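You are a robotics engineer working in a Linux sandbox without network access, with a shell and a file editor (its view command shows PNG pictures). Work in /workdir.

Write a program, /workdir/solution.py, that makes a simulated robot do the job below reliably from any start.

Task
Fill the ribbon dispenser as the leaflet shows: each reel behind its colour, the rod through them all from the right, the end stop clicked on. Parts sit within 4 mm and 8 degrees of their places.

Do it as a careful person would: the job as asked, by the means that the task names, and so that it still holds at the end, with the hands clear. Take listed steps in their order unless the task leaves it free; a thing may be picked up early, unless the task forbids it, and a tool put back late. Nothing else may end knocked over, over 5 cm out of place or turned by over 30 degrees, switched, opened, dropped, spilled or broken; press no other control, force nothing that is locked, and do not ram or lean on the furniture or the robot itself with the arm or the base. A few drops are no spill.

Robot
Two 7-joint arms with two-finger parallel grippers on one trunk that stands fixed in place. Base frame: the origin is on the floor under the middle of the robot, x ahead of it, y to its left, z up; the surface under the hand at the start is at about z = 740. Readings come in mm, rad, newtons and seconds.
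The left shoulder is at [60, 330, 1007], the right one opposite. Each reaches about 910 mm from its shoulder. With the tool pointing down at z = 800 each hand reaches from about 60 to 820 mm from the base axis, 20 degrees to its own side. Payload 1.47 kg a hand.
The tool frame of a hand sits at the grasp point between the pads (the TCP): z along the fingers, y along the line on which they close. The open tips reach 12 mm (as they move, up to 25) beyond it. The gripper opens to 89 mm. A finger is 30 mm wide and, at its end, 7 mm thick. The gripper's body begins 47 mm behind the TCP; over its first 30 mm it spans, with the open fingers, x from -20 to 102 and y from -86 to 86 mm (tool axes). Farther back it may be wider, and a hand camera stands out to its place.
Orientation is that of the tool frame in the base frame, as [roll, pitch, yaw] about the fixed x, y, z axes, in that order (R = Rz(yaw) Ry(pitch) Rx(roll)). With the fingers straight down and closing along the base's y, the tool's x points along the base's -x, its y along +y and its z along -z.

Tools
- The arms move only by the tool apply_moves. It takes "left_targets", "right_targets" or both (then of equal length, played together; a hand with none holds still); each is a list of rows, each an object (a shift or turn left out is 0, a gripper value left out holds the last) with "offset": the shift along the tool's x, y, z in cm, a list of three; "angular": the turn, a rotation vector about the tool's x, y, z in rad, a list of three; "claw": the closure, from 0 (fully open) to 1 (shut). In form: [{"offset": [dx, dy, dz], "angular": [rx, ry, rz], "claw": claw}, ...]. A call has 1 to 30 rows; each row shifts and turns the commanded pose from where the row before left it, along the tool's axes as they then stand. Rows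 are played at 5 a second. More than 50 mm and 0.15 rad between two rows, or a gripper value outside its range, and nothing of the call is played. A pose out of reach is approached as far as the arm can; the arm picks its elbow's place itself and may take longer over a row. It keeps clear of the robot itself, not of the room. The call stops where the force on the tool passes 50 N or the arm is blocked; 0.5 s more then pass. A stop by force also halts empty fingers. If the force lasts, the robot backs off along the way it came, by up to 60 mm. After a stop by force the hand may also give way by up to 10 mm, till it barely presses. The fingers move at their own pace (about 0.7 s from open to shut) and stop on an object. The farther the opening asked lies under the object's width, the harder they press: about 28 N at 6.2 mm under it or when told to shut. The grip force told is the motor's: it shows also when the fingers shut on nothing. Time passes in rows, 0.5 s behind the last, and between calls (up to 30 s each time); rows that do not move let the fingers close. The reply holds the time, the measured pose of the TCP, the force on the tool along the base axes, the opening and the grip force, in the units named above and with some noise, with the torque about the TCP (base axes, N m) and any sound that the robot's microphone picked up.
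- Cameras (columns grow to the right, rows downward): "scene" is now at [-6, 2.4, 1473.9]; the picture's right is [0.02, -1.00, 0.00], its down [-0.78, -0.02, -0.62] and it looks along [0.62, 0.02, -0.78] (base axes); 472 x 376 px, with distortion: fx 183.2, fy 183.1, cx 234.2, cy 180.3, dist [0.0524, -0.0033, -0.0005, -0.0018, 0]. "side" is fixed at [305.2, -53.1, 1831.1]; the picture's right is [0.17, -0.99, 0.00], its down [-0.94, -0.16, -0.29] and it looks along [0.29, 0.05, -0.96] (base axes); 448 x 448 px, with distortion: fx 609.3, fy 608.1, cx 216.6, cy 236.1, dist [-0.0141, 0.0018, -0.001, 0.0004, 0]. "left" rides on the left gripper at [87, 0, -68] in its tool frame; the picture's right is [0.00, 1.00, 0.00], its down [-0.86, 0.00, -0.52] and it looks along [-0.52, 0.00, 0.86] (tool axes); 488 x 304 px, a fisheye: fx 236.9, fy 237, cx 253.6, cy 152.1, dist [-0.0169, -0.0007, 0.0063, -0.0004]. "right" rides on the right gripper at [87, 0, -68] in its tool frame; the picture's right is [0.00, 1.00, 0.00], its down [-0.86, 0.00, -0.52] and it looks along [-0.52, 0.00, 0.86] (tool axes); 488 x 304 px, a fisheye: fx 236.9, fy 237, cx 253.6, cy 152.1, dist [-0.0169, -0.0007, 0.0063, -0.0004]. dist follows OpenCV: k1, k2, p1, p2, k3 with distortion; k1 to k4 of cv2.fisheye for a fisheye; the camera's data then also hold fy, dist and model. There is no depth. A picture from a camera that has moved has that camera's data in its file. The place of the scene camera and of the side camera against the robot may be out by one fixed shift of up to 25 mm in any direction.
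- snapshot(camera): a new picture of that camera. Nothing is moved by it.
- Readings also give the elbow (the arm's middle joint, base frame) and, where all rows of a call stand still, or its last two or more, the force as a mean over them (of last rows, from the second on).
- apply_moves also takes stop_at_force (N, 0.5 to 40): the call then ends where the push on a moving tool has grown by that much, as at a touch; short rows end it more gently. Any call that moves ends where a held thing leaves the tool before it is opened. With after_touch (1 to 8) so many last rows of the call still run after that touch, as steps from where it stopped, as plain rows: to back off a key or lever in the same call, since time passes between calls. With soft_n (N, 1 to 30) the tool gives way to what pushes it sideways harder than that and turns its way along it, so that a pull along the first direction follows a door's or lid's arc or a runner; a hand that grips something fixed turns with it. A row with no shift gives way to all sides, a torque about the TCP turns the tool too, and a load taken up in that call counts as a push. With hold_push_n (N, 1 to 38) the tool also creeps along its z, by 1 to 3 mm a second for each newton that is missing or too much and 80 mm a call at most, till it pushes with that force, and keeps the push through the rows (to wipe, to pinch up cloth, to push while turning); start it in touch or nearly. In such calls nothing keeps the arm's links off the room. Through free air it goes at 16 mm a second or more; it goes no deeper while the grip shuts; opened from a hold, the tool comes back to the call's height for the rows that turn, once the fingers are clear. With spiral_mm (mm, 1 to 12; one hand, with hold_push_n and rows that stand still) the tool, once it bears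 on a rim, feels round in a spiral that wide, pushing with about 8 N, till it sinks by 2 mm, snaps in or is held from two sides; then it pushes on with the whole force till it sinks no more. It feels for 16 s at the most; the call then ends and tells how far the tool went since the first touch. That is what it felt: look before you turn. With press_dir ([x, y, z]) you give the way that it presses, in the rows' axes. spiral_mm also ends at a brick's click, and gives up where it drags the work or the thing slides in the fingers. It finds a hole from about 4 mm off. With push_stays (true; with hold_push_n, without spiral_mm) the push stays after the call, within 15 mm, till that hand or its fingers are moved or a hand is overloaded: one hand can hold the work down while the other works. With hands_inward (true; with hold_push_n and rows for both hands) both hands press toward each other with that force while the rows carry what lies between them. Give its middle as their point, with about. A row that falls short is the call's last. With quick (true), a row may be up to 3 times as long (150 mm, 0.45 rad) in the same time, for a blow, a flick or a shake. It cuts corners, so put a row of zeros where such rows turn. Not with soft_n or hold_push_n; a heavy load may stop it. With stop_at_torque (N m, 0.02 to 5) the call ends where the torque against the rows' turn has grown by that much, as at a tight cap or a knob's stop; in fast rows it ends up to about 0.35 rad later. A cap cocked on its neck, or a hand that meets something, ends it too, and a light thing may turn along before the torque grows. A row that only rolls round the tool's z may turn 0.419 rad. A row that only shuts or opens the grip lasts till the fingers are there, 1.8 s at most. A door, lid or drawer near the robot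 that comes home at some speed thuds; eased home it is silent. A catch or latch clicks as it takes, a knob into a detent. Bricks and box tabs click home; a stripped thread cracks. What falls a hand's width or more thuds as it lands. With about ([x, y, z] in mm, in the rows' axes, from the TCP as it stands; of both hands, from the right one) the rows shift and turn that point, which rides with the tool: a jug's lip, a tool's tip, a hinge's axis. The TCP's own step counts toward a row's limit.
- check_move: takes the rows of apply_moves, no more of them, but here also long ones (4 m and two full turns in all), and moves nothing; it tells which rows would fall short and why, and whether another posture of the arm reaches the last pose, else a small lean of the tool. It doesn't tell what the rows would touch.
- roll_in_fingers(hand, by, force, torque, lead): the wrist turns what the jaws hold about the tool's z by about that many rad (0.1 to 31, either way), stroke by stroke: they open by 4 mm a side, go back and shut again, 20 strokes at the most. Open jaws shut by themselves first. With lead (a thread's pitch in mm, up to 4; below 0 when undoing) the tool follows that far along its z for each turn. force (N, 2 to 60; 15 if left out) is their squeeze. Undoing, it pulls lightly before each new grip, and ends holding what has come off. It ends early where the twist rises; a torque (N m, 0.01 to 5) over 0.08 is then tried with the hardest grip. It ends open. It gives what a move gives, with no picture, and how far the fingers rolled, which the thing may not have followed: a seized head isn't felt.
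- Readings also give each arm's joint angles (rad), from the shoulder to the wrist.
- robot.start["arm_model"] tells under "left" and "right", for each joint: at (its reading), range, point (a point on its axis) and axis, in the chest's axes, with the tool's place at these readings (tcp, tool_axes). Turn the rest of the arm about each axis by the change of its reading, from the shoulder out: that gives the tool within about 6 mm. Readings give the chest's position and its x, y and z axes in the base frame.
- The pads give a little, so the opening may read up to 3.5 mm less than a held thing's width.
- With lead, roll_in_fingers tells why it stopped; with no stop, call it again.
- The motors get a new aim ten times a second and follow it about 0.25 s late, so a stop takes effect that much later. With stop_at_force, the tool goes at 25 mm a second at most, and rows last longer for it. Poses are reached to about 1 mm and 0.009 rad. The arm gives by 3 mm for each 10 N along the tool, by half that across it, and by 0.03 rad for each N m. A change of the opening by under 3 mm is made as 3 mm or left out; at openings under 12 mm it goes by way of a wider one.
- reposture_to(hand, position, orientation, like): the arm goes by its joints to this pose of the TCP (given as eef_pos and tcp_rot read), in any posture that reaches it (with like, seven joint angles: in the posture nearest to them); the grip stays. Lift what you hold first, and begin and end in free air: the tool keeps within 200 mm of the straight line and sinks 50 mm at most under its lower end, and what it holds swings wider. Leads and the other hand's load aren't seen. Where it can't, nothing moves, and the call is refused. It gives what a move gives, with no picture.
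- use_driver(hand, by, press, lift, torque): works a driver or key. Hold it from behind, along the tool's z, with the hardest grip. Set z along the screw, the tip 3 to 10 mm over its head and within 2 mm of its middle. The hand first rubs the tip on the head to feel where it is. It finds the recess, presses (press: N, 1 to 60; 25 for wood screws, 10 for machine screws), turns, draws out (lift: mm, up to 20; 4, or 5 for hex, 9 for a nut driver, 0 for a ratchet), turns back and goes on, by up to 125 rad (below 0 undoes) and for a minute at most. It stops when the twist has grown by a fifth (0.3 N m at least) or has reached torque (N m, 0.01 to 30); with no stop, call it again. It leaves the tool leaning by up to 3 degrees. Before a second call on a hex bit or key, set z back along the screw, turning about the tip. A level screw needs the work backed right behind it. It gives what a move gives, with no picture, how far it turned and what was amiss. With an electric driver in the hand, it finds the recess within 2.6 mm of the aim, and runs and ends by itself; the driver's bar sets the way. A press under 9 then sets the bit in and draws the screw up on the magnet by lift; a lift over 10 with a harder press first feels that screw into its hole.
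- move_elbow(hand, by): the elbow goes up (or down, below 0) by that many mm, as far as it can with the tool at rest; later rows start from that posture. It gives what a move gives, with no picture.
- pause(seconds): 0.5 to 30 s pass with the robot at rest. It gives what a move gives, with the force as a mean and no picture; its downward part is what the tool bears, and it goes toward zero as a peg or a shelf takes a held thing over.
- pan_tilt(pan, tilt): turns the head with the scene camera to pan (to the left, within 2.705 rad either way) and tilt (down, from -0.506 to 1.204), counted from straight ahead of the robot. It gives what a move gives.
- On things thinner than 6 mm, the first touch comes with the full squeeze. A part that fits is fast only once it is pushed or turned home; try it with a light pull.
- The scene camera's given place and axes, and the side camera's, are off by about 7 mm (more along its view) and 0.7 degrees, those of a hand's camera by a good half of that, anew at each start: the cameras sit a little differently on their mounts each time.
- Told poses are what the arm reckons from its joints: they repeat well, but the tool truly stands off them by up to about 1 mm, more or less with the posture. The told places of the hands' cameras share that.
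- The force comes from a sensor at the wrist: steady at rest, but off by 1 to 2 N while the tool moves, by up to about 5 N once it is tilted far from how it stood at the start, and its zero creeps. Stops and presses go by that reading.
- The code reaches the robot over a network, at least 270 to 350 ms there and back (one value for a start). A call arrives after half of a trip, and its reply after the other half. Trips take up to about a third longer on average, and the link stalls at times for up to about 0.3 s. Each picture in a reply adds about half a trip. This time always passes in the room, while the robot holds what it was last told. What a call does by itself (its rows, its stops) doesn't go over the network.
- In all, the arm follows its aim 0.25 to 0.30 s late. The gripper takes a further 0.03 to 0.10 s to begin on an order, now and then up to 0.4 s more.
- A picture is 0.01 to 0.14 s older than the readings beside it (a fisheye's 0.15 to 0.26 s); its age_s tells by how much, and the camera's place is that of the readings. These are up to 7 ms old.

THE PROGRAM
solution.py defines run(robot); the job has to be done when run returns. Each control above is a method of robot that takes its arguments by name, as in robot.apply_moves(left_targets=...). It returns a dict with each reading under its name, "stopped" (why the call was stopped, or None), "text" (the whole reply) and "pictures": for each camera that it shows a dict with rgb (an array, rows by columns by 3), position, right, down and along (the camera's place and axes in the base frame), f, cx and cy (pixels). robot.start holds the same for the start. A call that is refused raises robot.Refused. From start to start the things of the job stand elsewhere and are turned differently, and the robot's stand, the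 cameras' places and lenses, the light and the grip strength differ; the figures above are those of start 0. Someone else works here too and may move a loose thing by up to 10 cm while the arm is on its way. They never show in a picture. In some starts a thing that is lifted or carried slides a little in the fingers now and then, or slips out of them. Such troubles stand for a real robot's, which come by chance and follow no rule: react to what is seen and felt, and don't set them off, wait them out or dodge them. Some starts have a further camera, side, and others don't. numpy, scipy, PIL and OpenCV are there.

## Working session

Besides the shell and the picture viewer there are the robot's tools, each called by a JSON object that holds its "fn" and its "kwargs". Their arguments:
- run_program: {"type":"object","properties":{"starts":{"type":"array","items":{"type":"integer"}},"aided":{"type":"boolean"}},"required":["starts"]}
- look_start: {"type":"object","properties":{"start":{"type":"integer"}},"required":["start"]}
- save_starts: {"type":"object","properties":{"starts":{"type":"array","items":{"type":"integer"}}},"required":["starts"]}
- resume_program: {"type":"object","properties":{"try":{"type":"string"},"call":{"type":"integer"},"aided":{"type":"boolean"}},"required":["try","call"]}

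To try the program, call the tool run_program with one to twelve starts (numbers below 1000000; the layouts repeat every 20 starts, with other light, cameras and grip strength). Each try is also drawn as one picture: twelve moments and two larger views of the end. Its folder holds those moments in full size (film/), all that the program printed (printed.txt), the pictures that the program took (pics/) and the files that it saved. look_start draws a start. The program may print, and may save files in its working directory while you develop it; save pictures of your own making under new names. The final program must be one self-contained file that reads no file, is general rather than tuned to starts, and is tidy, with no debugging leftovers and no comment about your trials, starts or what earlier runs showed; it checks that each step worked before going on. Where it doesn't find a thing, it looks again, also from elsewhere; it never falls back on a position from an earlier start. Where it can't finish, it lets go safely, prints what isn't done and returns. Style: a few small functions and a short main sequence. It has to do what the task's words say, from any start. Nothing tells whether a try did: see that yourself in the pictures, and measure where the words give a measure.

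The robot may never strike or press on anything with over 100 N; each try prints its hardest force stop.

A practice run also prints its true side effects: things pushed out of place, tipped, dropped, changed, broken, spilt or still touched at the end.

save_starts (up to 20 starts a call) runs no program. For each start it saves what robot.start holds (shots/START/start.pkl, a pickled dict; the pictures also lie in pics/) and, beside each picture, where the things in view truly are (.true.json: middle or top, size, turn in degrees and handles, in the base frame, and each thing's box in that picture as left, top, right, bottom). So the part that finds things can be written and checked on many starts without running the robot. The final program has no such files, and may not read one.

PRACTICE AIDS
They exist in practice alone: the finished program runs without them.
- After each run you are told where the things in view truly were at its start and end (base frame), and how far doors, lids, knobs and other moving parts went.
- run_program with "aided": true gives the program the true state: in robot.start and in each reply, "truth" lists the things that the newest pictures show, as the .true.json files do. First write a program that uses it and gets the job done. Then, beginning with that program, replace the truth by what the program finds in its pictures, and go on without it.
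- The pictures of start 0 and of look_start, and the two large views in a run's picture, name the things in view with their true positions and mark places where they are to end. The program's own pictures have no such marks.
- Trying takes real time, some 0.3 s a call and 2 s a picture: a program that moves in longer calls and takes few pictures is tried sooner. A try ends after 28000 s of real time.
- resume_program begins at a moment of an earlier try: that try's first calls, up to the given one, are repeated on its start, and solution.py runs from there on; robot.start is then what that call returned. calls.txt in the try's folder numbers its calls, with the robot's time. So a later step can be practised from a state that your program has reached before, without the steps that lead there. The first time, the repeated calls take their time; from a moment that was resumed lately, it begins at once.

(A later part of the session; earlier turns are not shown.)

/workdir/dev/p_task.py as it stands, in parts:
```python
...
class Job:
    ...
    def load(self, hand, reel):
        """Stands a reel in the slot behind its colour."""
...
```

```bash
cd /workdir/dev; cat logwrap.py; cat lib.py; cat st.py; cat sheet.py
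```

```text
# ---- dev harness ----
import pickle as _pk, time as _tm, traceback as _tb
_LOG = []; _TXT = open('trace.txt', 'w')
def note(*a):
    print(*[np.round(x, 2).tolist() if isinstance(x, (np.ndarray, float)) else x for x in a], file=_TXT, flush=True)
def _P(T):
    return '(%.1f %.1f %.1f | %.2f %.2f %.2f)' % (*T[:3, 3], *Rotation.from_matrix(T[:3, :3]).as_euler('xyz', degrees=True))
class _Proxy:
    def __init__(s, r): s._r = r; s.start = r.start; s.Refused = r.Refused; s.last = r.start; s.n = 0; s.tag = ''; s.seen = {}
    def __getattr__(s, name):
        f = getattr(s._r, name)
        def call(**kw):
            s.n += 1
            rep = f(**kw)
            for t in rep.get('truth', []):
                if any(w in t['name'] for w in ('satin', 'dispenser', 'stop')):
                    o = s.seen.get(t['name']); c = np.array(t['centre'])
                    if o is None or norm(o - c) > 4: note('   ~', t['name'], t['centre'], t['yaw']); s.seen[t['name']] = c
            if name == 'snapshot':
                c = kw['camera']
                _LOG.append(dict(tag=s.tag, n=s.n, cam=c, pic=rep['pictures'][c], read={k: v for k, v in rep.items() if k != 'pictures'}, last={k: v for k, v in s.last.items() if k != 'pictures'}))
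                note('#%d snap %s -> pic %d %s' % (s.n, c, len(_LOG) - 1, s.tag))
            elif name != 'check_move':
                s.last = rep
                hs = [h for h in ('left', 'right') if kw.get(h + '_targets') or kw.get('hand') == h]
                opts = {k: v for k, v in kw.items() if 'targets' not in k and k not in ('like', 'position', 'orientation', 'hand')}
                lines = [l for l in rep['text'].split('\n') if not any(l.startswith(p) for p in ('left_', 'right_', 'clock', 'chest', 'head', 'truth', 'left joints', 'right joints'))]
                note('#%d t=%.1f %s' % (s.n, rep['clock'], name[:5]), *['%s[%d] p=%s F=%s w=%s g=%s' % (h[0], len(kw.get(h + '_targets', [])), rep[h + '_eef_pos'], rep[h + '_force'], rep[h + '_width'], rep[h + '_grasp_force']) for h in hs], opts or '', ' '.join(lines)[:260])
            return rep
        return call
def _wrap():
    import inspect
    g = globals(); depth = [0]
    def w(f, name, quiet=False):
        def h(*a, **k):
            names = [x.name for x in a if isinstance(x, (Thing, Hand))]
            if not quiet: note('>>', name, *names)
            if not quiet and isinstance(a[0], Job): a[0].robot.tag = name + ' ' + ' '.join(names)
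            depth[0] += quiet
            try: r = f(*a, **k)
            except Failed as e:
                if not getattr(e, 'told', 0): note('!! FAILED in', name, e); e.told = 1
                raise
            finally: depth[0] -= quiet
            if quiet and depth[0] == 0:
                if isinstance(r, Fix): note('   ', name, *names, _P(r.pose), '%.2f/%d' % r[1:])
                elif isinstance(r, tuple): note('   ', name, _P(r[0]), r[1], _P(a[0][0].hand.mount))
                else: note('   ', name, *names, None if r is None else _P(r))
            return r
        return h
    for n in ('fit', 'best_fix', 'calibrate'): g[n] = w(g[n], n, True)
    for n, f in list(vars(Job).items()):
        if inspect.isfunction(f) and n not in ('__init__', 'spot', 'recheck', 'track_dispenser', 'check_grip', 'shows', 'attempt', 'clear_hands'): setattr(Job, n, w(f, n))
_wrap()
_run = run
def run(robot):
    try:
        _run(_Proxy(robot))
    except Failed as e:
        print('FAILED', e)
    except Exception:
        note(_tb.format_exc()); print('EXCEPTION', _tb.format_exc()[-300:])
    finally:
        _pk.dump(_LOG, open('log.pkl', 'wb')); _TXT.close()
import pickle,time,glob,sys
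exec(open('/workdir/dev/p_geo.py').read()+open('/workdir/dev/p_see.py').read())
from PIL import Image, ImageDraw
class H:
    def __init__(s): s.mount=np.eye(4)
def load(run):
    L=pickle.load(open(f'/workdir/runs/{run}/log.pkl','rb')); hs={'left':H(),'right':H()}
    for e in L:
        if e['cam'] in hs: e['view']=View(e['pic'],hs[e['cam']])
    return L,hs
TN={'dispenser':'ribbon disp','rod':'dispenser rod','end stop':'end stop'}
def truth(L,thing):
    n=TN.get(thing.name,thing.name.split()[0]+' satin')
    for e in L:
        for t in e['read'].get('truth',[]):
            if t['name'].startswith(n):
                P=shift(*t['centre'])@turn('z',t['yaw'])
                if thing is DISPENSER: return P@shift(z=-40)
                if thing is ROD: return P@turn('z',90)@shift(-95)
                if thing is STOP: return P@turn('z',90)
                return P
def draw(e,items,sc=3,box=None,reach=2):
    v=e['view']; im=Image.fromarray(e['pic']['rgb']).resize((488*sc,304*sc),Image.BICUBIC); d=ImageDraw.Draw(im); allp=[]
    for th,P in items:
        _,px,_,_=v.expect(th,P); allp.append(px)
        for u in (px+.5)*sc: d.rectangle([u[0]-1,u[1]-1,u[0],u[1]],fill=(255,0,0))
        for u in (v.edges(th,P,reach)[0][1]+.5)*sc: d.rectangle([u[0]-1,u[1]-1,u[0]+1,u[1]+1],fill=(0,255,255))
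    if box:
        c=(np.vstack(allp).mean(0)*sc).astype(int); im=im.crop((c[0]-box[0]//2,c[1]-box[1]//2,c[0]+box[0]//2,c[1]+box[1]//2))
    return im
def tile(ims,cols,name='/workdir/v/a.png'):
    w=max(i.width for i in ims); h=max(i.height for i in ims); W=Image.new('RGB',(w*cols,h*((len(ims)+cols-1)//cols)))
    for k,i in enumerate(ims): W.paste(i,((k%cols)*w,(k//cols)*h))
    W.save(name)
def P6(T): return '(%.1f %.1f %.1f | %.1f %.1f %.1f)'%(*T[:3,3],*Rotation.from_matrix(T[:3,:3]).as_euler('xyz',degrees=True))
import re
def PP(s):
    a=list(map(float,s.replace('|','').split())); return frame(a[:3],Rotation.from_euler('xyz',a[3:],degrees=True).as_matrix())
def mounts(run,hs):
    t=open(f'/workdir/runs/{run}/trace.txt').read()
    for h,m in re.findall(r'>> calibrate (\w+).*?calibrate \(.*?\) [\d.]+ \((.*?)\)',t,re.S): hs[h].mount=PP(m)
import sys,glob,re
for d in sorted(glob.glob(f'/workdir/runs/{sys.argv[1]}_*'),key=lambda d:int(d.split('start')[1])):
    try: t=open(d+'/trace.txt').read()
    except: continue
    L=t.split('\n'); out=[]
    for i,l in enumerate(L):
        if l.startswith('!!') or 'Traceback' in l: out.append(f'   L{i} '+l[:110])
        m=re.search(r'heard: .*|(stopped|ended).*',l)
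        if m and not ('changed by as much' in l and 'other arm' not in l) and 'snap' not in l: out.append(f'   L{i} '+l.split(' p=')[0]+' '+m.group(0)[:150])
        if 'out of reach' in l: out.append(f'   L{i} '+l.split(' p=')[0]+' out of reach')
    sn=[re.search(r'F=(\[.*?\])',l).group(1) for l in L if 'heard: snap' in l]
    print(d.split('/')[-1],'sights',t.count('>> sight_rod'),'steers',t.count('>> steer_rod'),'lineups',t.count('>> line_up'),'squeezes',t.count('>> squeeze'),'snap',sn)
    for o in out: print(o)
import pickle,sys,numpy as np
from PIL import Image, ImageDraw
def sheet(L,idx,name,cols=3,sc=1.3):
    w,h=int(488*sc),int(304*sc); rows=(len(idx)+cols-1)//cols
    W=Image.new('RGB',(w*cols,h*rows))
    for k,i in enumerate(idx):
        im=Image.fromarray(L[i]['pic']['rgb']).resize((w,h),Image.LANCZOS)
        ImageDraw.Draw(im).text((5,5),f'{i} '+L[i]['tag'],fill=(255,0,0))
        W.paste(im,((k%cols)*w,(k//cols)*h))
    W.save(name)
if __name__=='__main__':
    L=pickle.load(open(sys.argv[1]+'/log.pkl','rb'))
    idx=eval(sys.argv[2]) if len(sys.argv)>2 else range(len(L))
    sheet(L,list(idx),'/workdir/v/a.png',int(sys.argv[3]) if len(sys.argv)>3 else 3,float(sys.argv[4]) if len(sys.argv)>4 else 1.2)
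```

```bash
cd /workdir; ls runs | tail -30; sed -n 425,470p runs/012_start7/trace.txt | cut -c1-220; ls runs/012_start7/pics | tail -30
```

```text
004_start24
004_start25
004_start26
004_start27
004_start28
004_start29
005_start19
005_start8
006_start19
007_start0
007_start1
007_start2
007_start3
008_start0
008_start1
008_start2
008_start3
009_start0
010_start0
011_start1
011_start4
011_start5
012_start10
012_start11
012_start4
012_start5
012_start6
012_start7
012_start8
012_start9
    fit dispenser (521.9 -26.0 740.0 | 0.00 0.00 -89.76) 1.00/90
#223 t=403.9 apply r[10] p=[528.5, -166.0, 849.8] F=[0.2, 0.4, -0.1] w=0.0 g=23.0  
>> back_up right
#224 t=405.4 apply r[3] p=[528.1, -160.3, 815.5] F=[0.2, 0.6, 0.2] w=0.0 g=22.9  
#225 t=406.8 apply r[3] p=[530.8, -159.1, 815.5] F=[0.0, 0.5, -0.1] w=0.0 g=22.7  
#226 t=409.2 apply r[9] p=[530.9, -148.4, 815.4] F=[0.4, -0.1, 0.0] w=0.0 g=21.9 {'stop_at_force': 2.5} stopped in row 8 (right hand): the force on the tool changed by as much as was asked; the commanded pose now lies on
>> line_up left end stop
   ~ end stop [529.0, 100.0, 824.0] -171.0
#227 t=411.6 apply l[8] p=[529.3, 105.0, 842.3] F=[0.1, -0.6, 0.1] w=21.6 g=27.7  
#228 snap left -> pic 70 line_up left end stop
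    fit end stop (530.7 97.9 823.8 | -0.00 0.65 -89.79) 0.95/53
    fit dispenser (521.0 -26.5 740.0 | 0.00 0.00 -90.12) 0.47/14
   ~ end stop [528.0, 99.0, 799.0] -171.0
#229 t=413.8 apply l[4] p=[527.5, 104.1, 817.1] F=[-0.1, -0.4, 0.1] w=21.6 g=27.8  
#230 t=415.2 apply l[3] p=[528.8, 103.0, 818.5] F=[-0.1, -0.3, 0.1] w=21.6 g=28.1  
#231 t=416.7 apply l[3] p=[528.0, 103.8, 817.4] F=[0.1, -0.4, 0.1] w=21.6 g=27.9  
#232 snap left -> pic 71 line_up left end stop
    fit end stop (547.1 104.8 798.6 | -0.80 -12.96 -81.73) 0.39/13
!! FAILED in line_up the end stop sits askew in the fingers
#233 t=420.0 apply r[10] p=[499.8, -340.2, 990.1] F=[0.0, 0.6, 0.0] w=0.0 g=22.3  
#234 t=421.7 apply r[1] p=[499.9, -339.7, 990.0] F=[0.3, 0.2, 0.1] w=88.8 g=0.0  
   ~ end stop [514.0, 138.0, 789.0] 154.0
#235 t=425.3 apply l[14] p=[516.0, 143.0, 806.9] F=[0.0, -0.5, 0.1] w=21.6 g=28.3  
   ~ end stop [515.0, 137.0, 759.0] 155.0
#236 t=427.9 apply l[9] p=[516.5, 142.6, 777.2] F=[-0.1, -0.8, 0.9] w=21.6 g=28.1 {'stop_at_force': 3} 
#237 t=429.4 apply l[1] p=[516.5, 142.8, 777.1] F=[0.0, -0.2, 0.3] w=39.6 g=0.1  
#238 t=432.4 apply l[11] p=[499.2, 340.6, 990.1] F=[0.3, -0.1, 0.4] w=39.6 g=0.1  
#239 t=433.9 apply l[1] p=[499.2, 340.4, 989.9] F=[0.4, -0.1, 0.3] w=88.8 g=0.0  
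>> cap
>> take left end stop
>> reach_for left end stop
>> find end stop
>> survey
#240 t=435.3 apply l[3] p=[499.2, 340.3, 989.9] F=[0.3, -0.2, 0.5] w=88.8 g=0.1  
#241 snap left -> pic 72 survey 
#242 t=438.1 apply l[7] p=[500.0, 179.9, 989.7] F=[0.2, 0.0, 0.4] w=88.8 g=0.0  
#243 snap left -> pic 73 survey 
#244 t=440.8 apply l[7] p=[500.9, 20.2, 989.7] F=[0.0, 0.1, 0.3] w=88.8 g=0.1  
#245 snap left -> pic 74 survey 
#246 t=444.4 apply l[11] p=[499.3, 340.1, 989.6] F=[0.3, -0.2, 0.1] w=88.8 g=0.1  
#247 t=445.8 apply r[3] p=[499.8, -339.8, 990.2] F=[0.3, 0.2, -0.1] w=88.8 g=0.0  
#248 snap right -> pic 75 survey 
#249 t=448.6 apply r[7] p=[500.0, -179.6, 990.8] F=[0.3, 0.3, 0.0] w=88.8 g=0.1  
#250 snap right -> pic 76 survey 
#251 t=451.3 apply r[7] p=[500.4, -19.6, 990.0] F=[0.2, 0.0, 0.1] w=88.8 g=0.1  
#252 snap right -> pic 77 survey 
397_left.json
397_left.png
403_left.json
403_left.png
408_left.json
408_left.png
417_left.json
417_left.png
419_left.json
419_left.png
421_left.json
421_left.png
424_right.json
424_right.png
426_right.json
426_right.png
429_right.json
429_right.png
432_left.json
432_left.png
435_left.json
435_left.png
438_left.json
438_left.png
442_left.json
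442_left.png
447_left.json
447_left.png
449_left.json
449_left.png
```

```bash
cd /workdir; python dev/sheet.py runs/012_start7 "[66,67,68,69,70,71]" 2 1.6; grep -n "pic 6[5-9]" runs/012_start7/trace.txt; cat runs/012_start7/printed.txt | head; python dev/st.py 012
```

```text
393:#205 snap right -> pic 65 push_rod 
405:#210 snap left -> pic 66 find end stop
409:#213 snap left -> pic 67 find end stop
415:#218 snap left -> pic 68 find end stop
423:#222 snap left -> pic 69 inspect left
Trouble: the end stop sits askew in the fingers.
Trouble: the end stop sits askew in the fingers.
Trouble: the end stop sits askew in the fingers.
Trouble: the end stop sits askew in the fingers.
Trouble: the end stop sits askew in the fingers.
Not done: click the end stop on.
012_start4 sights 0 steers 0 lineups 9 squeezes 0 snap []
   L57 !! FAILED in park the dispenser has been moved
   L419 !! FAILED in load the green reel does not go into its slot
   L489 !! FAILED in inspect the dispenser is no longer where it was
   L525 !! FAILED in reach_for the green reel is no longer where it was
   L553 !! FAILED in reach_for the green reel is no longer where it was
   L581 !! FAILED in reach_for the green reel is no longer where it was
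012_start5 sights 4 steers 10 lineups 7 squeezes 2 snap ['[-3.6, 22.5, 5.3]']
   L61 !! FAILED in park the dispenser did not arrive
012_start6 sights 1 steers 2 lineups 7 squeezes 2 snap ['[-5.2, 27.3, 8.5]']
012_start7 sights 1 steers 3 lineups 11 squeezes 0 snap []
   L442 !! FAILED in line_up the end stop sits askew in the fingers
   L508 !! FAILED in line_up the end stop sits askew in the fingers
   L577 !! FAILED in line_up the end stop sits askew in the fingers
   L646 !! FAILED in line_up the end stop sits askew in the fingers
   L711 !! FAILED in line_up the end stop sits askew in the fingers
012_start8 sights 3 steers 8 lineups 12 squeezes 1 snap ['[7.4, 10.9, -0.4]']
   L491 !! FAILED in line_up the end stop sits askew in the fingers
   L551 !! FAILED in line_up the end stop sits askew in the fingers
   L621 !! FAILED in line_up the end stop sits askew in the fingers
   L681 !! FAILED in line_up the end stop sits askew in the fingers
   L751 #412 t=754.4 apply l[4] stopped in row 2 (right hand): the force on the tool passed its limit at 50 N (the readings are from after the stop); the commanded pose is now the me
012_start9 sights 2 steers 3 lineups 9 squeezes 2 snap ['[-1.5, 23.1, 4.9]']
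   L460 !! FAILED in line_up the end stop sits askew in the fingers
   L527 !! FAILED in line_up the end stop sits askew in the fingers
012_start10 sights 1 steers 2 lineups 10 squeezes 2 snap ['[-4.2, 22.7, 5.7]']
   L365 !! FAILED in load the green reel does not go into its slot
012_start11 sights 6 steers 16 lineups 10 squeezes 2 snap ['[-0.8, 28.1, 5.0]']
   L49 !! FAILED in reach_for the dispenser is no longer where it was
   L89 !! FAILED in reach_for the dispenser is no longer where it was
   L113 !! FAILED in parking_places there is no room for the dispenser
   L136 !! FAILED in parking_places there is no room for the dispenser
   L330 #185 t=372.4 apply r[14] out of reach
   L497 !! FAILED in load the green reel does not go into its slot
```

View /workdir/v/a.png

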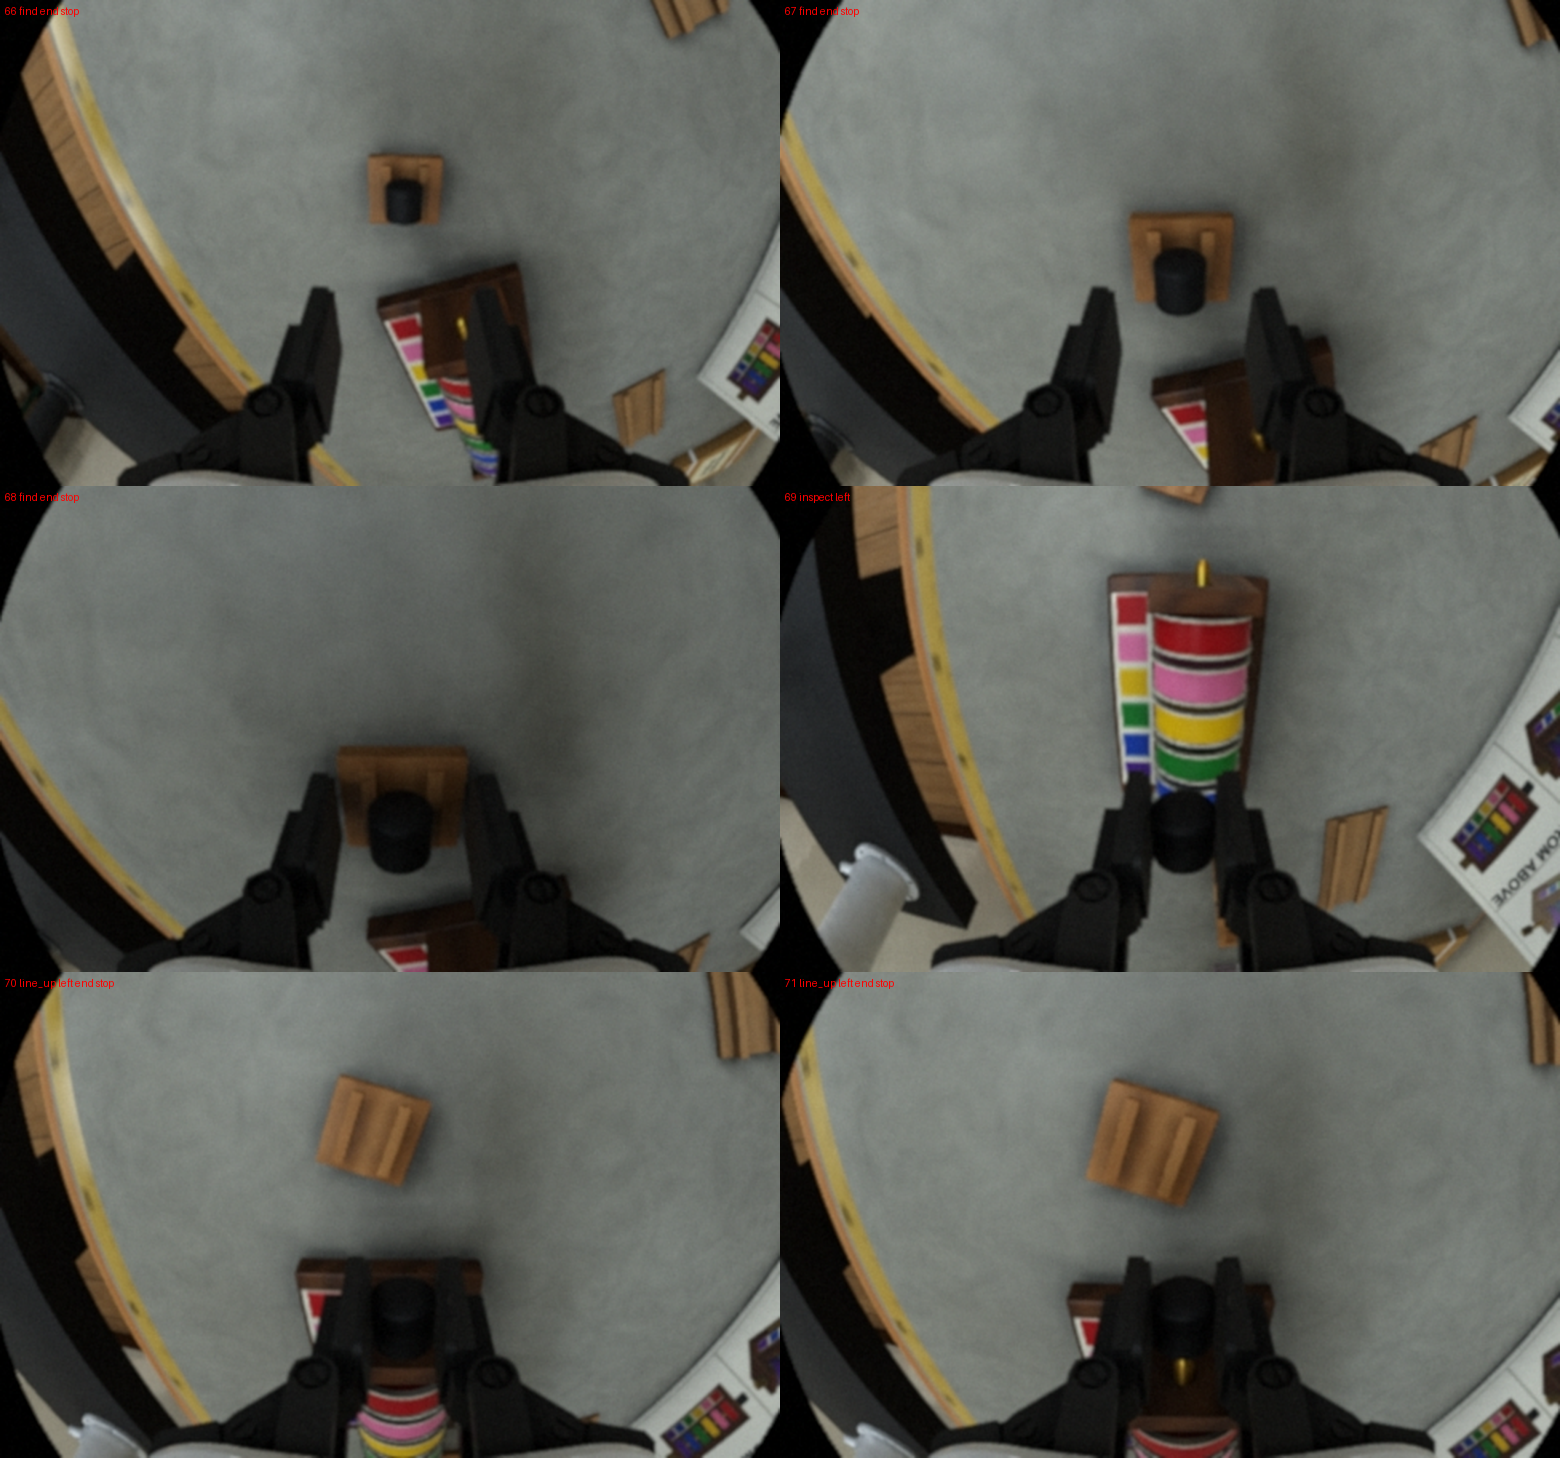

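```bash
cd /workdir; sed -n 715,790p runs/012_start8/trace.txt | cut -c1-200
```

```text
    fit end stop (357.7 135.3 759.0 | 0.00 0.00 93.88) 0.91/51
#396 t=727.7 apply l[4] p=[356.7, 143.1, 813.5] F=[0.4, -1.0, 0.7] w=44.5 g=0.0  
#397 snap left -> pic 112 survey 
    fit end stop (357.7 134.8 759.0 | 0.00 0.00 94.63) 1.00/56
#398 t=729.7 apply l[3] p=[357.1, 141.9, 813.4] F=[0.5, -0.9, 0.7] w=44.5 g=0.0  
#399 t=731.2 apply l[3] p=[356.9, 143.2, 813.4] F=[0.5, -0.7, 0.7] w=44.5 g=0.0  
#400 t=733.9 apply l[7] p=[356.7, 142.8, 777.7] F=[0.4, -0.6, 0.7] w=44.5 g=0.1 {'stop_at_force': 5} 
#401 snap left -> pic 113 survey 
    fit end stop (358.0 134.6 759.0 | 0.00 0.00 94.81) 0.98/55
#402 t=736.0 apply l[1] p=[356.8, 142.8, 777.7] F=[0.4, -0.7, 0.7] w=22.1 g=27.3  
   ~ end stop [357.0, 138.0, 877.0] 49.0
#403 t=738.3 apply l[7] p=[356.6, 143.7, 895.8] F=[0.4, -0.6, 0.7] w=22.1 g=28.2  
>> inspect left
   ~ end stop [531.0, 95.0, 911.0] 23.0
#404 t=741.0 apply l[9] p=[533.7, 100.9, 930.0] F=[0.4, -0.5, 0.7] w=22.1 g=27.8  
#405 snap left -> pic 114 inspect left
    fit dispenser (521.4 72.2 740.1 | 0.00 0.00 -111.77) 0.97/90
    fit dispenser (521.4 72.2 740.0 | 0.00 0.00 -111.77) 0.97/90
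#406 t=744.8 apply r[12] p=[478.6, -59.5, 851.4] F=[0.8, -0.8, 0.2] w=0.0 g=22.4  
>> back_up right
#407 t=746.3 apply r[3] p=[480.4, -53.8, 817.5] F=[1.2, -0.7, 0.3] w=0.0 g=22.3  
#408 t=747.8 apply r[3] p=[479.4, -54.9, 815.8] F=[1.2, -0.8, 0.0] w=0.0 g=22.4  
#409 t=750.1 apply r[10] p=[482.2, -47.1, 815.6] F=[0.8, -1.4, -0.3] w=0.0 g=22.3 {'stop_at_force': 2.5} stopped in row 7 (right hand): the force on the tool changed by as much as was asked; the comma
>> line_up left end stop
   ~ end stop [574.0, 186.0, 825.0] 22.0
#410 t=752.6 apply l[8] p=[577.0, 191.3, 843.7] F=[0.5, -0.8, 0.7] w=22.1 g=28.0  
#411 snap left -> pic 115 line_up left end stop
    fit end stop (573.5 183.8 823.7 | 0.17 -4.69 -111.14) 1.00/50
    fit dispenser (521.7 71.8 740.0 | 0.00 0.00 -111.79) 0.30/9
   ~ ribbon dispenser [518.0, 76.0, 780.0] -115.0
   ~ pink satin reel [542.0, 109.0, 798.0] 155.0
   ~ yellow satin reel [531.0, 86.0, 798.0] 155.0
   ~ red satin reel [552.0, 132.0, 798.0] 153.0
   ~ purple satin reel [497.0, 15.0, 798.0] 155.0
   ~ green satin reel [519.0, 62.0, 798.0] 156.0
   ~ blue satin reel [508.0, 37.0, 798.0] 153.0
   ~ dispenser rod [522.0, 69.0, 799.0] -25.0
#412 t=754.4 apply l[4] p=[576.7, 190.9, 840.0] F=[-0.1, -1.1, -0.1] w=22.1 g=28.2  stops so far: 1, the hardest at 50 N stopped in row 2 (right hand): the force on the tool passed its limit at 50 N (
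#413 snap left -> pic 116 line_up left end stop
    fit end stop (573.6 183.8 820.3 | -0.10 -4.68 -111.52) 0.91/49
    fit dispenser (521.5 75.7 740.0 | 0.00 0.00 -111.86) 0.37/11
   ~ end stop [575.0, 184.0, 802.0] -26.0
#414 t=756.6 apply l[4] p=[576.5, 188.0, 821.5] F=[0.6, -0.7, 0.7] w=22.1 g=28.4  stops so far: 1, the hardest at 50 N
#415 t=758.1 apply l[3] p=[576.8, 188.8, 819.5] F=[0.6, -0.7, 0.8] w=22.1 g=27.9  stops so far: 1, the hardest at 50 N
#416 t=759.6 apply l[3] p=[576.9, 187.9, 819.4] F=[0.7, -0.9, 0.5] w=22.1 g=27.7  stops so far: 1, the hardest at 50 N
#417 snap left -> pic 117 line_up left end stop
    fit end stop (574.3 182.2 798.6 | -0.08 -0.00 -111.90) 0.98/55
    fit dispenser (521.2 76.0 740.0 | 0.00 0.00 -111.89) 0.27/8
>> inspect left
   ~ end stop [530.0, 93.0, 911.0] 21.0
#418 t=762.9 apply l[9] p=[532.6, 98.8, 930.1] F=[0.1, -0.9, 0.6] w=22.1 g=27.9  stops so far: 1, the hardest at 50 N
#419 snap left -> pic 118 inspect left
    fit dispenser (517.3 76.3 739.9 | 0.00 0.00 -114.79) 0.95/91
    fit dispenser (517.3 76.3 740.0 | 0.00 0.00 -114.80) 0.94/90
   ~ end stop [576.0, 185.0, 825.0] -37.0
#420 t=765.9 apply l[8] p=[578.1, 188.6, 844.9] F=[0.2, -0.9, 0.7] w=21.6 g=27.8  stops so far: 1, the hardest at 50 N
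#421 snap left -> pic 119 inspect left
    fit end stop (575.0 183.0 823.6 | -0.19 0.66 -114.38) 0.96/53
    fit dispenser (516.1 76.0 740.0 | 0.00 0.00 -115.57) 0.40/12
   ~ end stop [576.0, 185.0, 801.0] -33.0
#422 t=768.2 apply l[4] p=[578.4, 188.9, 820.7] F=[0.2, -0.7, 0.4] w=21.6 g=28.3  stops so far: 1, the hardest at 50 N
#423 snap left -> pic 120 inspect left
    fit end stop (575.1 183.5 799.2 | -0.08 -2.26 -114.91) 0.98/52
    fit dispenser (517.4 75.5 740.0 | 0.00 0.00 -114.78) 0.20/6
>> inspect left
   ~ end stop [527.0, 97.0, 911.0] 16.0
#424 t=771.5 apply l[9] p=[529.8, 102.6, 929.6] F=[0.3, -0.5, 0.6] w=21.6 g=27.4  stops so far: 1, the hardest at 50 N
#425 snap left -> pic 121 inspect left
    fit dispenser (517.4 76.3 740.1 | 0.00 0.00 -114.72) 0.96/90
    fit dispenser (517.4 76.3 740.0 | 0.00 0.00 -114.72) 0.96/90
   ~ end stop [576.0, 184.0, 826.0] -55.0
#426 t=774.5 apply l[8] p=[578.1, 187.1, 845.9] F=[0.3, -0.8, 0.6] w=21.6 g=27.9  stops so far: 1, the hardest at 50 N
   ~ end stop [571.0, 173.0, 811.0] -56.0
#427 t=777.4 apply l[14] p=[573.0, 175.7, 830.5] F=[0.9, -0.1, 0.6] w=21.6 g=27.7 {'stop_at_force': 3} stops so far: 1, the hardest at 50 N stopped in row 10 (left hand): the force on the tool changed
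   ~ end stop [576.0, 184.0, 813.0] -57.0
#428 t=779.3 apply l[5] p=[577.3, 186.7, 832.4] F=[0.2, -0.9, 0.4] w=21.6 g=28.0  stops so far: 1, the hardest at 50 N
```

```bash
cd /workdir; python - <<'E'
import pickle
L=pickle.load(open('runs/012_start8/log.pkl','rb'))
for i in (114,115,116,117):
    r=L[i]['last']
    print(i,{k:r[k] for k in r if k.startswith('right') or k in('left_elbow','left_joint angles')})
print(L[116]['last']['text'][:1500] if 0 else [l for l in L[116]['last']['text'].split('\n') if not l.startswith(('left_','right_','truth'))])
E
python dev/sheet.py runs/012_start8 "[114,115,116,117]" 2 1.4; sed -n 790,830p runs/012_start8/trace.txt | cut -c1-170
```

```text
114 {'left_joint angles': [0.045, 0.237, 0.442, 1.88, -0.122, 1.047, 1.731], 'left_elbow': [174.1, 301.9, 1281.1], 'right_eef_pos': [499.1, -339.0, 990.6], 'right_tcp_rot': [-3.138, -0.26, -1.576], 'right_force': [1.1, -0.7, -0.2], 'right_mean force': [1.12, -0.7, -0.15], 'right_torque': [0.09, 0.16, -0.05], 'right_width': 88.8, 'right_grasp_force': 0.0, 'right_joint angles': [0.422, -0.106, -0.304, 2.094, -0.312, 1.196, 1.819], 'right_elbow': [84.1, -337.0, 1303.8]}
115 {'left_joint angles': [-0.044, 0.379, 0.333, 1.944, -0.169, 0.841, 1.574], 'left_elbow': [215.0, 320.0, 1261.0], 'right_eef_pos': [482.2, -47.1, 815.6], 'right_tcp_rot': [-3.14, 0.004, -1.955], 'right_force': [0.9, -1.0, -0.3], 'right_mean force': [0.84, -1.08, -0.2], 'right_torque': [0.13, 0.16, -0.02], 'right_width': 0.0, 'right_grasp_force': 22.5, 'right_joint angles': [0.71, 0.337, -0.126, 2.079, 0.063, 0.726, 2.501], 'right_elbow': [175.0, -240.1, 1266.1]}
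116 {'left_joint angles': [-0.031, 0.387, 0.325, 1.943, -0.183, 0.84, 1.585], 'left_elbow': [217.1, 318.0, 1260.1], 'right_eef_pos': [482.6, -47.0, 815.8], 'right_tcp_rot': [3.141, 0.002, -1.955], 'right_force': [1.5, -0.9, -0.2], 'right_torque': [0.13, 0.21, -0.02], 'right_width': 0.0, 'right_grasp_force': 22.1, 'right_joint angles': [0.712, 0.339, -0.126, 2.077, 0.063, 0.728, 2.501], 'right_elbow': [175.0, -239.0, 1265.9]}
117 {'left_joint angles': [0.042, 0.421, 0.279, 1.955, -0.302, 0.798, 1.695], 'left_elbow': [224.9, 309.1, 1254.2], 'right_eef_pos': [482.2, -47.1, 815.6], 'right_tcp_rot': [-3.14, 0.004, -1.955], 'right_force': [1.3, -0.7, -0.1], 'right_mean force': [1.27, -0.7, -0.07], 'right_torque': [0.11, 0.2, -0.02], 'right_width': 0.0, 'right_grasp_force': 22.5, 'right_joint angles': [0.71, 0.337, -0.126, 2.079, 0.063, 0.726, 2.501], 'right_elbow': [175.0, -239.8, 1266.1]}
['clock: 754.4', "left joints allow a turn about the tool's z of: [5.061, -1.571]", 'chest position: [0.3, -0.2, 1006.9]', 'chest axes: [[1.0, -0.0001, -0.0002], [0.0001, 1.0, 0.0001], [0.0002, -0.0001, 1.0]]', 'head pan, tilt: [0.056, 0.934]', 'stops so far: 1, the hardest at 50 N', 'stopped in row 2 (right hand): the force on the tool passed its limit at 50 N (the readings are from after the stop); the commanded pose is now the measured one']
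#428 t=779.3 apply l[5] p=[577.3, 186.7, 832.4] F=[0.2, -0.9, 0.4] w=21.6 g=28.0  stops so far: 1, the hardest at 50 N
>> inspect left
   ~ end stop [526.0, 98.0, 911.0] 18.0
#429 t=782.0 apply l[9] p=[529.1, 103.4, 930.3] F=[0.6, -0.9, 0.5] w=21.6 g=27.9  stops so far: 1, the hardest at 50 N
#430 snap left -> pic 122 inspect left
    fit dispenser (517.4 76.0 740.0 | 0.00 0.00 -114.78) 0.96/90
    fit dispenser (517.4 76.0 740.0 | 0.00 0.00 -114.78) 0.96/90
>> line_up left end stop
   ~ end stop [576.0, 185.0, 827.0] -52.0
#431 t=785.0 apply l[8] p=[578.3, 187.8, 846.4] F=[0.5, -0.8, 0.9] w=21.6 g=27.9  stops so far: 1, the hardest at 50 N
#432 snap left -> pic 123 line_up left end stop
    fit end stop (575.2 182.3 824.2 | -0.05 -1.13 -115.41) 0.98/55
    fit dispenser (516.4 75.9 740.0 | 0.00 0.00 -115.44) 0.47/14
   ~ end stop [576.0, 185.0, 802.0] -59.0
#433 t=787.3 apply l[4] p=[578.2, 187.9, 821.4] F=[0.6, -0.7, 0.8] w=21.6 g=28.2  stops so far: 1, the hardest at 50 N
#434 t=788.8 apply l[3] p=[578.2, 188.6, 822.5] F=[0.6, -0.9, 0.7] w=21.6 g=27.1  stops so far: 1, the hardest at 50 N
#435 t=790.3 apply l[3] p=[578.8, 188.6, 821.6] F=[0.6, -0.9, 0.7] w=21.6 g=27.5  stops so far: 1, the hardest at 50 N
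#436 snap left -> pic 124 line_up left end stop
    fit end stop (576.5 184.6 800.8 | 0.35 5.31 -114.11) 0.93/50
    fit dispenser (517.2 76.1 740.0 | 0.00 0.00 -114.74) 0.23/7
>> inspect left
   ~ end stop [527.0, 98.0, 911.0] 21.0
#437 t=793.6 apply l[9] p=[529.5, 103.8, 930.2] F=[0.8, -0.6, 0.6] w=21.6 g=27.6  stops so far: 1, the hardest at 50 N
#438 snap left -> pic 125 inspect left
    fit dispenser (517.4 76.3 740.0 | 0.00 0.00 -114.75) 0.97/91
    fit dispenser (517.4 76.3 740.0 | 0.00 0.00 -114.75) 0.97/91
   ~ end stop [577.0, 186.0, 825.0] -9.0
#439 t=796.6 apply l[8] p=[578.9, 189.9, 844.5] F=[0.3, -0.8, 0.8] w=21.6 g=28.0  stops so far: 1, the hardest at 50 N
#440 snap left -> pic 126 inspect left
    fit end stop (575.6 183.5 823.9 | 0.43 -4.99 -115.23) 0.93/52
    fit dispenser (515.7 75.7 740.0 | 0.00 0.00 -115.65) 0.40/12
   ~ end stop [577.0, 185.0, 801.0] -60.0
#441 t=798.9 apply l[4] p=[578.4, 187.9, 820.5] F=[0.5, -0.8, 1.0] w=21.6 g=27.8  stops so far: 1, the hardest at 50 N
#442 snap left -> pic 127 inspect left
    fit end stop (576.0 183.8 799.5 | 0.27 1.39 -114.83) 0.87/48
    fit dispenser (517.5 75.6 740.0 | 0.00 0.00 -114.73) 0.20/6
>> inspect left
   ~ end stop [527.0, 99.0, 911.0] 21.0
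#443 t=802.2 apply l[9] p=[529.4, 104.1, 929.6] F=[0.7, -0.9, 0.9] w=21.6 g=27.8  stops so far: 1, the hardest at 50 N
#444 snap left -> pic 128 inspect left
    fit dispenser (517.1 76.3 740.2 | 0.00 0.00 -114.78) 0.97/91
```

View /workdir/v/a.png

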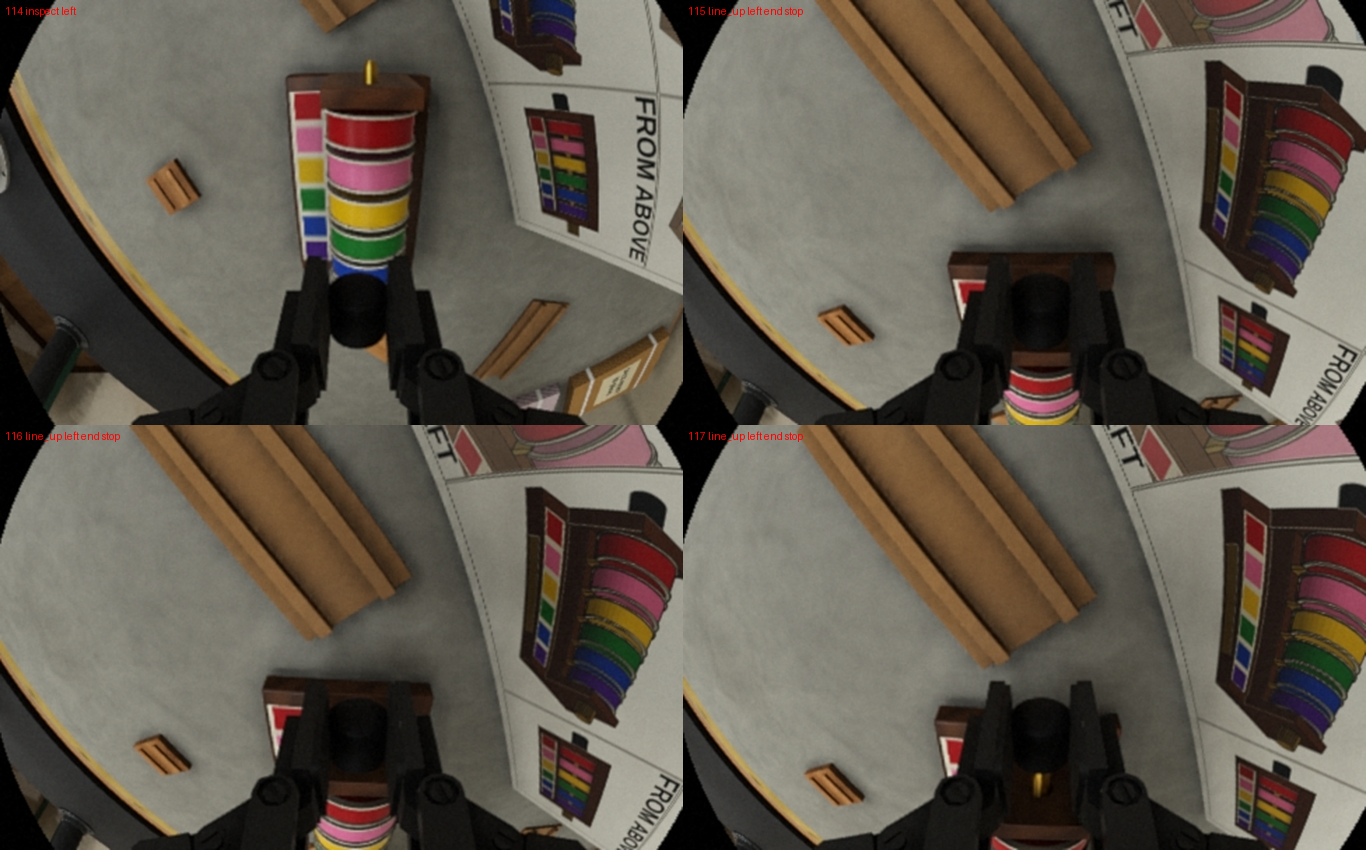

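```bash
cd /workdir; cat dev/t14.py; cat dev/lay.py | head -40; sed -n 18,66p runs/012_start5/trace.txt | cut -c1-190
```

```text
from lib import *
exec(open('p_hand.py').read()+open('p_task.py').read())
S=pickle.load(open('../shots/0/start.pkl','rb'))
class Rb: start=S
ims=[]
for run in sys.argv[1:]:
    L,hs=load(run); j=Job(Rb); j.views=[e['view'] for e in L[:6]]; j.covered=covered_cells(j.views); j.barred=barred_cells(j.covered); t0=time.time()
    j.dispenser=j.find(DISPENSER); room = reach_to(thicker_than(j.covered & ~cells_within(j.dispenser, 104, 68), 10)); goals=j.parking_places(room,j.find(STOP))
    hand=j.left if j.dispenser[1,3]>0 else j.right
    hold,way,goal=j.plan_carry(hand,room,goals)
    print(run,P6(j.dispenser),P6(goal),len(goals),hand.name,[round(hand.twist(w)) for w in way],round(way[0][2,3]-782.5),round(time.time()-t0,1),any(np.all(np.less(gap(g, j.dispenser), (12, 7))) for g in goals[:80]))
    im=np.dstack([(room>0)*200]*3).astype(np.uint8); im[j.barred]=(160,0,0)
    for w,c in zip(way,[(0,0,255),(0,160,160),(0,160,160),(0,160,0)]):
        q=np.array(cell_of(apply(w@inv(hold),[(88,52,0),(88,-52,0),(-88,-52,0),(-88,52,0)]))).T[:,::-1]; cv2.polylines(im,[q.astype(np.int32)],True,c)
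    ims.append(Image.fromarray(im[::-1,::-1][30:190,70:280]).resize((420,320),Image.NEAREST))
tile(ims,4)
import json,glob,pickle,numpy as np,cv2
def things(s):
    T={}
    for f in glob.glob(f'/workdir/shots/{s}/pics/*.true.json'):
        d=json.load(open(f)); d=d if isinstance(d,list) else d.get('things',d)
        for t in d: T[(t['name'],tuple(t['centre']))]=t
    return list(T.values())
if __name__=='__main__':
    sc=0.42; W,H=int(900*sc),int(700*sc); out=np.full((H*4,W*5,3),255,np.uint8)
    for s in range(20):
        im=out[s//5*H:(s//5+1)*H,s%5*W:(s%5+1)*W]
        P=lambda p:(int((450-p[1])*sc),int((900-p[0])*sc))
        for x in range(300,900,100): cv2.line(im,P((x,450)),P((x,-450)),(230,230,230))
        for y in range(-400,401,100): cv2.line(im,P((200,y)),P((900,y)),(230,230,230))
        for t in things(s):
            n=t['name']; a=np.radians(t['yaw']); w,h=t['size'][:2]; col=(0,0,0)
            if 'satin' in n: w,h=20,56; col=(0,0,255)
            if n=='dispenser rod': w,h=22,212; col=(0,160,200)
            if n=='ribbon dispenser': col=(200,0,0)
            R=np.array([[np.cos(a),-np.sin(a)],[np.sin(a),np.cos(a)]]); c=np.array(t['centre'][:2])
            cv2.polylines(im,[np.array([P(c+R@[i*w/2,j*h/2]) for i,j in((1,1),(1,-1),(-1,-1),(-1,1))])],True,col)
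            if n=='ribbon dispenser': cv2.line(im,P(c),P(c+R@[88,0]),col,2)
        cv2.putText(im,str(s),(5,20),0,.6,(0,0,0)); cv2.rectangle(im,(0,0),(W-1,H-1),(0,0,0))
    cv2.imwrite('/workdir/v/a.png',out)
#6 snap left -> pic 1 survey 
#7 t=18.9 apply l[7] p=[498.4, 20.0, 989.6] F=[-0.1, -0.5, -0.2] w=88.8 g=0.0  
#8 snap left -> pic 2 survey 
#9 t=22.6 apply l[11] p=[499.5, 339.3, 989.4] F=[0.0, -0.4, -0.2] w=88.8 g=0.1  
#10 t=24.1 apply r[3] p=[500.0, -338.8, 990.1] F=[1.0, -1.3, -0.3] w=88.8 g=0.0  
#11 snap right -> pic 3 survey 
#12 t=27.1 apply r[7] p=[499.3, -179.6, 989.8] F=[1.0, -1.3, 0.1] w=88.8 g=0.1  
#13 snap right -> pic 4 survey 
#14 t=30.0 apply r[7] p=[499.4, -19.8, 989.9] F=[1.3, -1.1, -0.3] w=88.8 g=0.0  
#15 snap right -> pic 5 survey 
#16 t=33.7 apply r[11] p=[499.9, -339.4, 989.6] F=[1.0, -0.7, 0.0] w=88.8 g=0.0  
    best_fix dispenser (605.6 74.3 739.7 | 0.00 0.00 -37.53)
    best_fix dispenser (605.6 74.3 739.7 | 0.00 0.00 -37.53)
>> find end stop
    best_fix end stop (430.0 262.3 759.0 | 0.00 0.00 59.79)
>> parking_places
>> plan_carry left
>> reach_for left dispenser
>> find dispenser
    best_fix dispenser (605.6 74.3 739.7 | 0.00 0.00 -37.53)
#17 t=46.0 apply l[22] p=[609.6, 79.6, 892.0] F=[-0.1, 0.0, 0.0] w=88.8 g=0.0  
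#18 snap left -> pic 6 find dispenser
    fit dispenser (601.1 76.1 735.4 | 0.00 0.00 -37.57) 0.94/90
#19 t=48.3 apply l[4] p=[604.3, 81.6, 818.1] F=[0.2, -0.6, -0.2] w=88.8 g=0.1  
#20 t=49.8 apply l[3] p=[606.5, 82.2, 818.3] F=[-0.1, -0.3, -0.5] w=88.8 g=0.0  
#21 snap left -> pic 7 find dispenser
    fit dispenser (601.1 76.0 735.9 | 0.00 0.00 -37.57) 0.89/85
#22 t=52.0 apply l[3] p=[606.5, 82.3, 818.4] F=[-0.2, -0.4, -0.5] w=88.8 g=0.1  
#23 t=54.8 apply l[7] p=[605.9, 82.3, 782.6] F=[0.0, -0.3, -0.3] w=88.8 g=0.1 {'stop_at_force': 5} 
#24 snap left -> pic 8 find dispenser
    fit dispenser (601.0 75.9 735.8 | 0.00 0.00 -37.46) 0.66/63
#25 t=57.5 apply l[1] p=[607.2, 83.8, 782.8] F=[0.7, 2.6, 1.0] w=52.0 g=27.9  
   ~ ribbon dispenser [498.0, 23.0, 780.0] -70.0
   ~ purple satin reel [578.0, -102.0, 775.0] -173.0
   ~ green satin reel [584.0, -157.0, 775.0] 6.0
   ~ blue satin reel [591.0, -212.0, 775.0] 7.0
#26 t=64.1 apply l[26] p=[504.7, 25.9, 798.5] F=[-2.4, -0.4, 9.3] w=49.2 g=27.6  
#27 t=65.8 apply l[4] p=[504.9, 25.9, 798.4] F=[-8.9, 5.8, 25.1] w=49.2 g=27.8  
#28 t=68.6 apply l[1] p=[504.7, 26.0, 798.4] F=[0.5, 0.1, -0.3] w=88.8 g=0.0  
#29 t=70.9 apply l[7] p=[504.1, 27.9, 892.8] F=[0.1, -0.5, -0.3] w=88.8 g=0.0  
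#30 snap left -> pic 9 find dispenser
    fit dispenser (496.7 25.4 739.0 | 0.00 0.00 -71.18) 0.41/39
    best_fix dispenser (495.9 28.1 735.0 | 0.00 0.00 -70.69)
#31 t=78.4 apply l[29] p=[500.6, 340.3, 988.9] F=[0.2, 0.0, -0.3] w=88.8 g=0.0  
!! FAILED in park the dispenser did not arrive
>> park
>> find dispenser
>> survey
#32 t=79.9 apply l[3] p=[500.6, 340.3, 988.9] F=[0.1, -0.3, -0.2] w=88.8 g=0.1  
```

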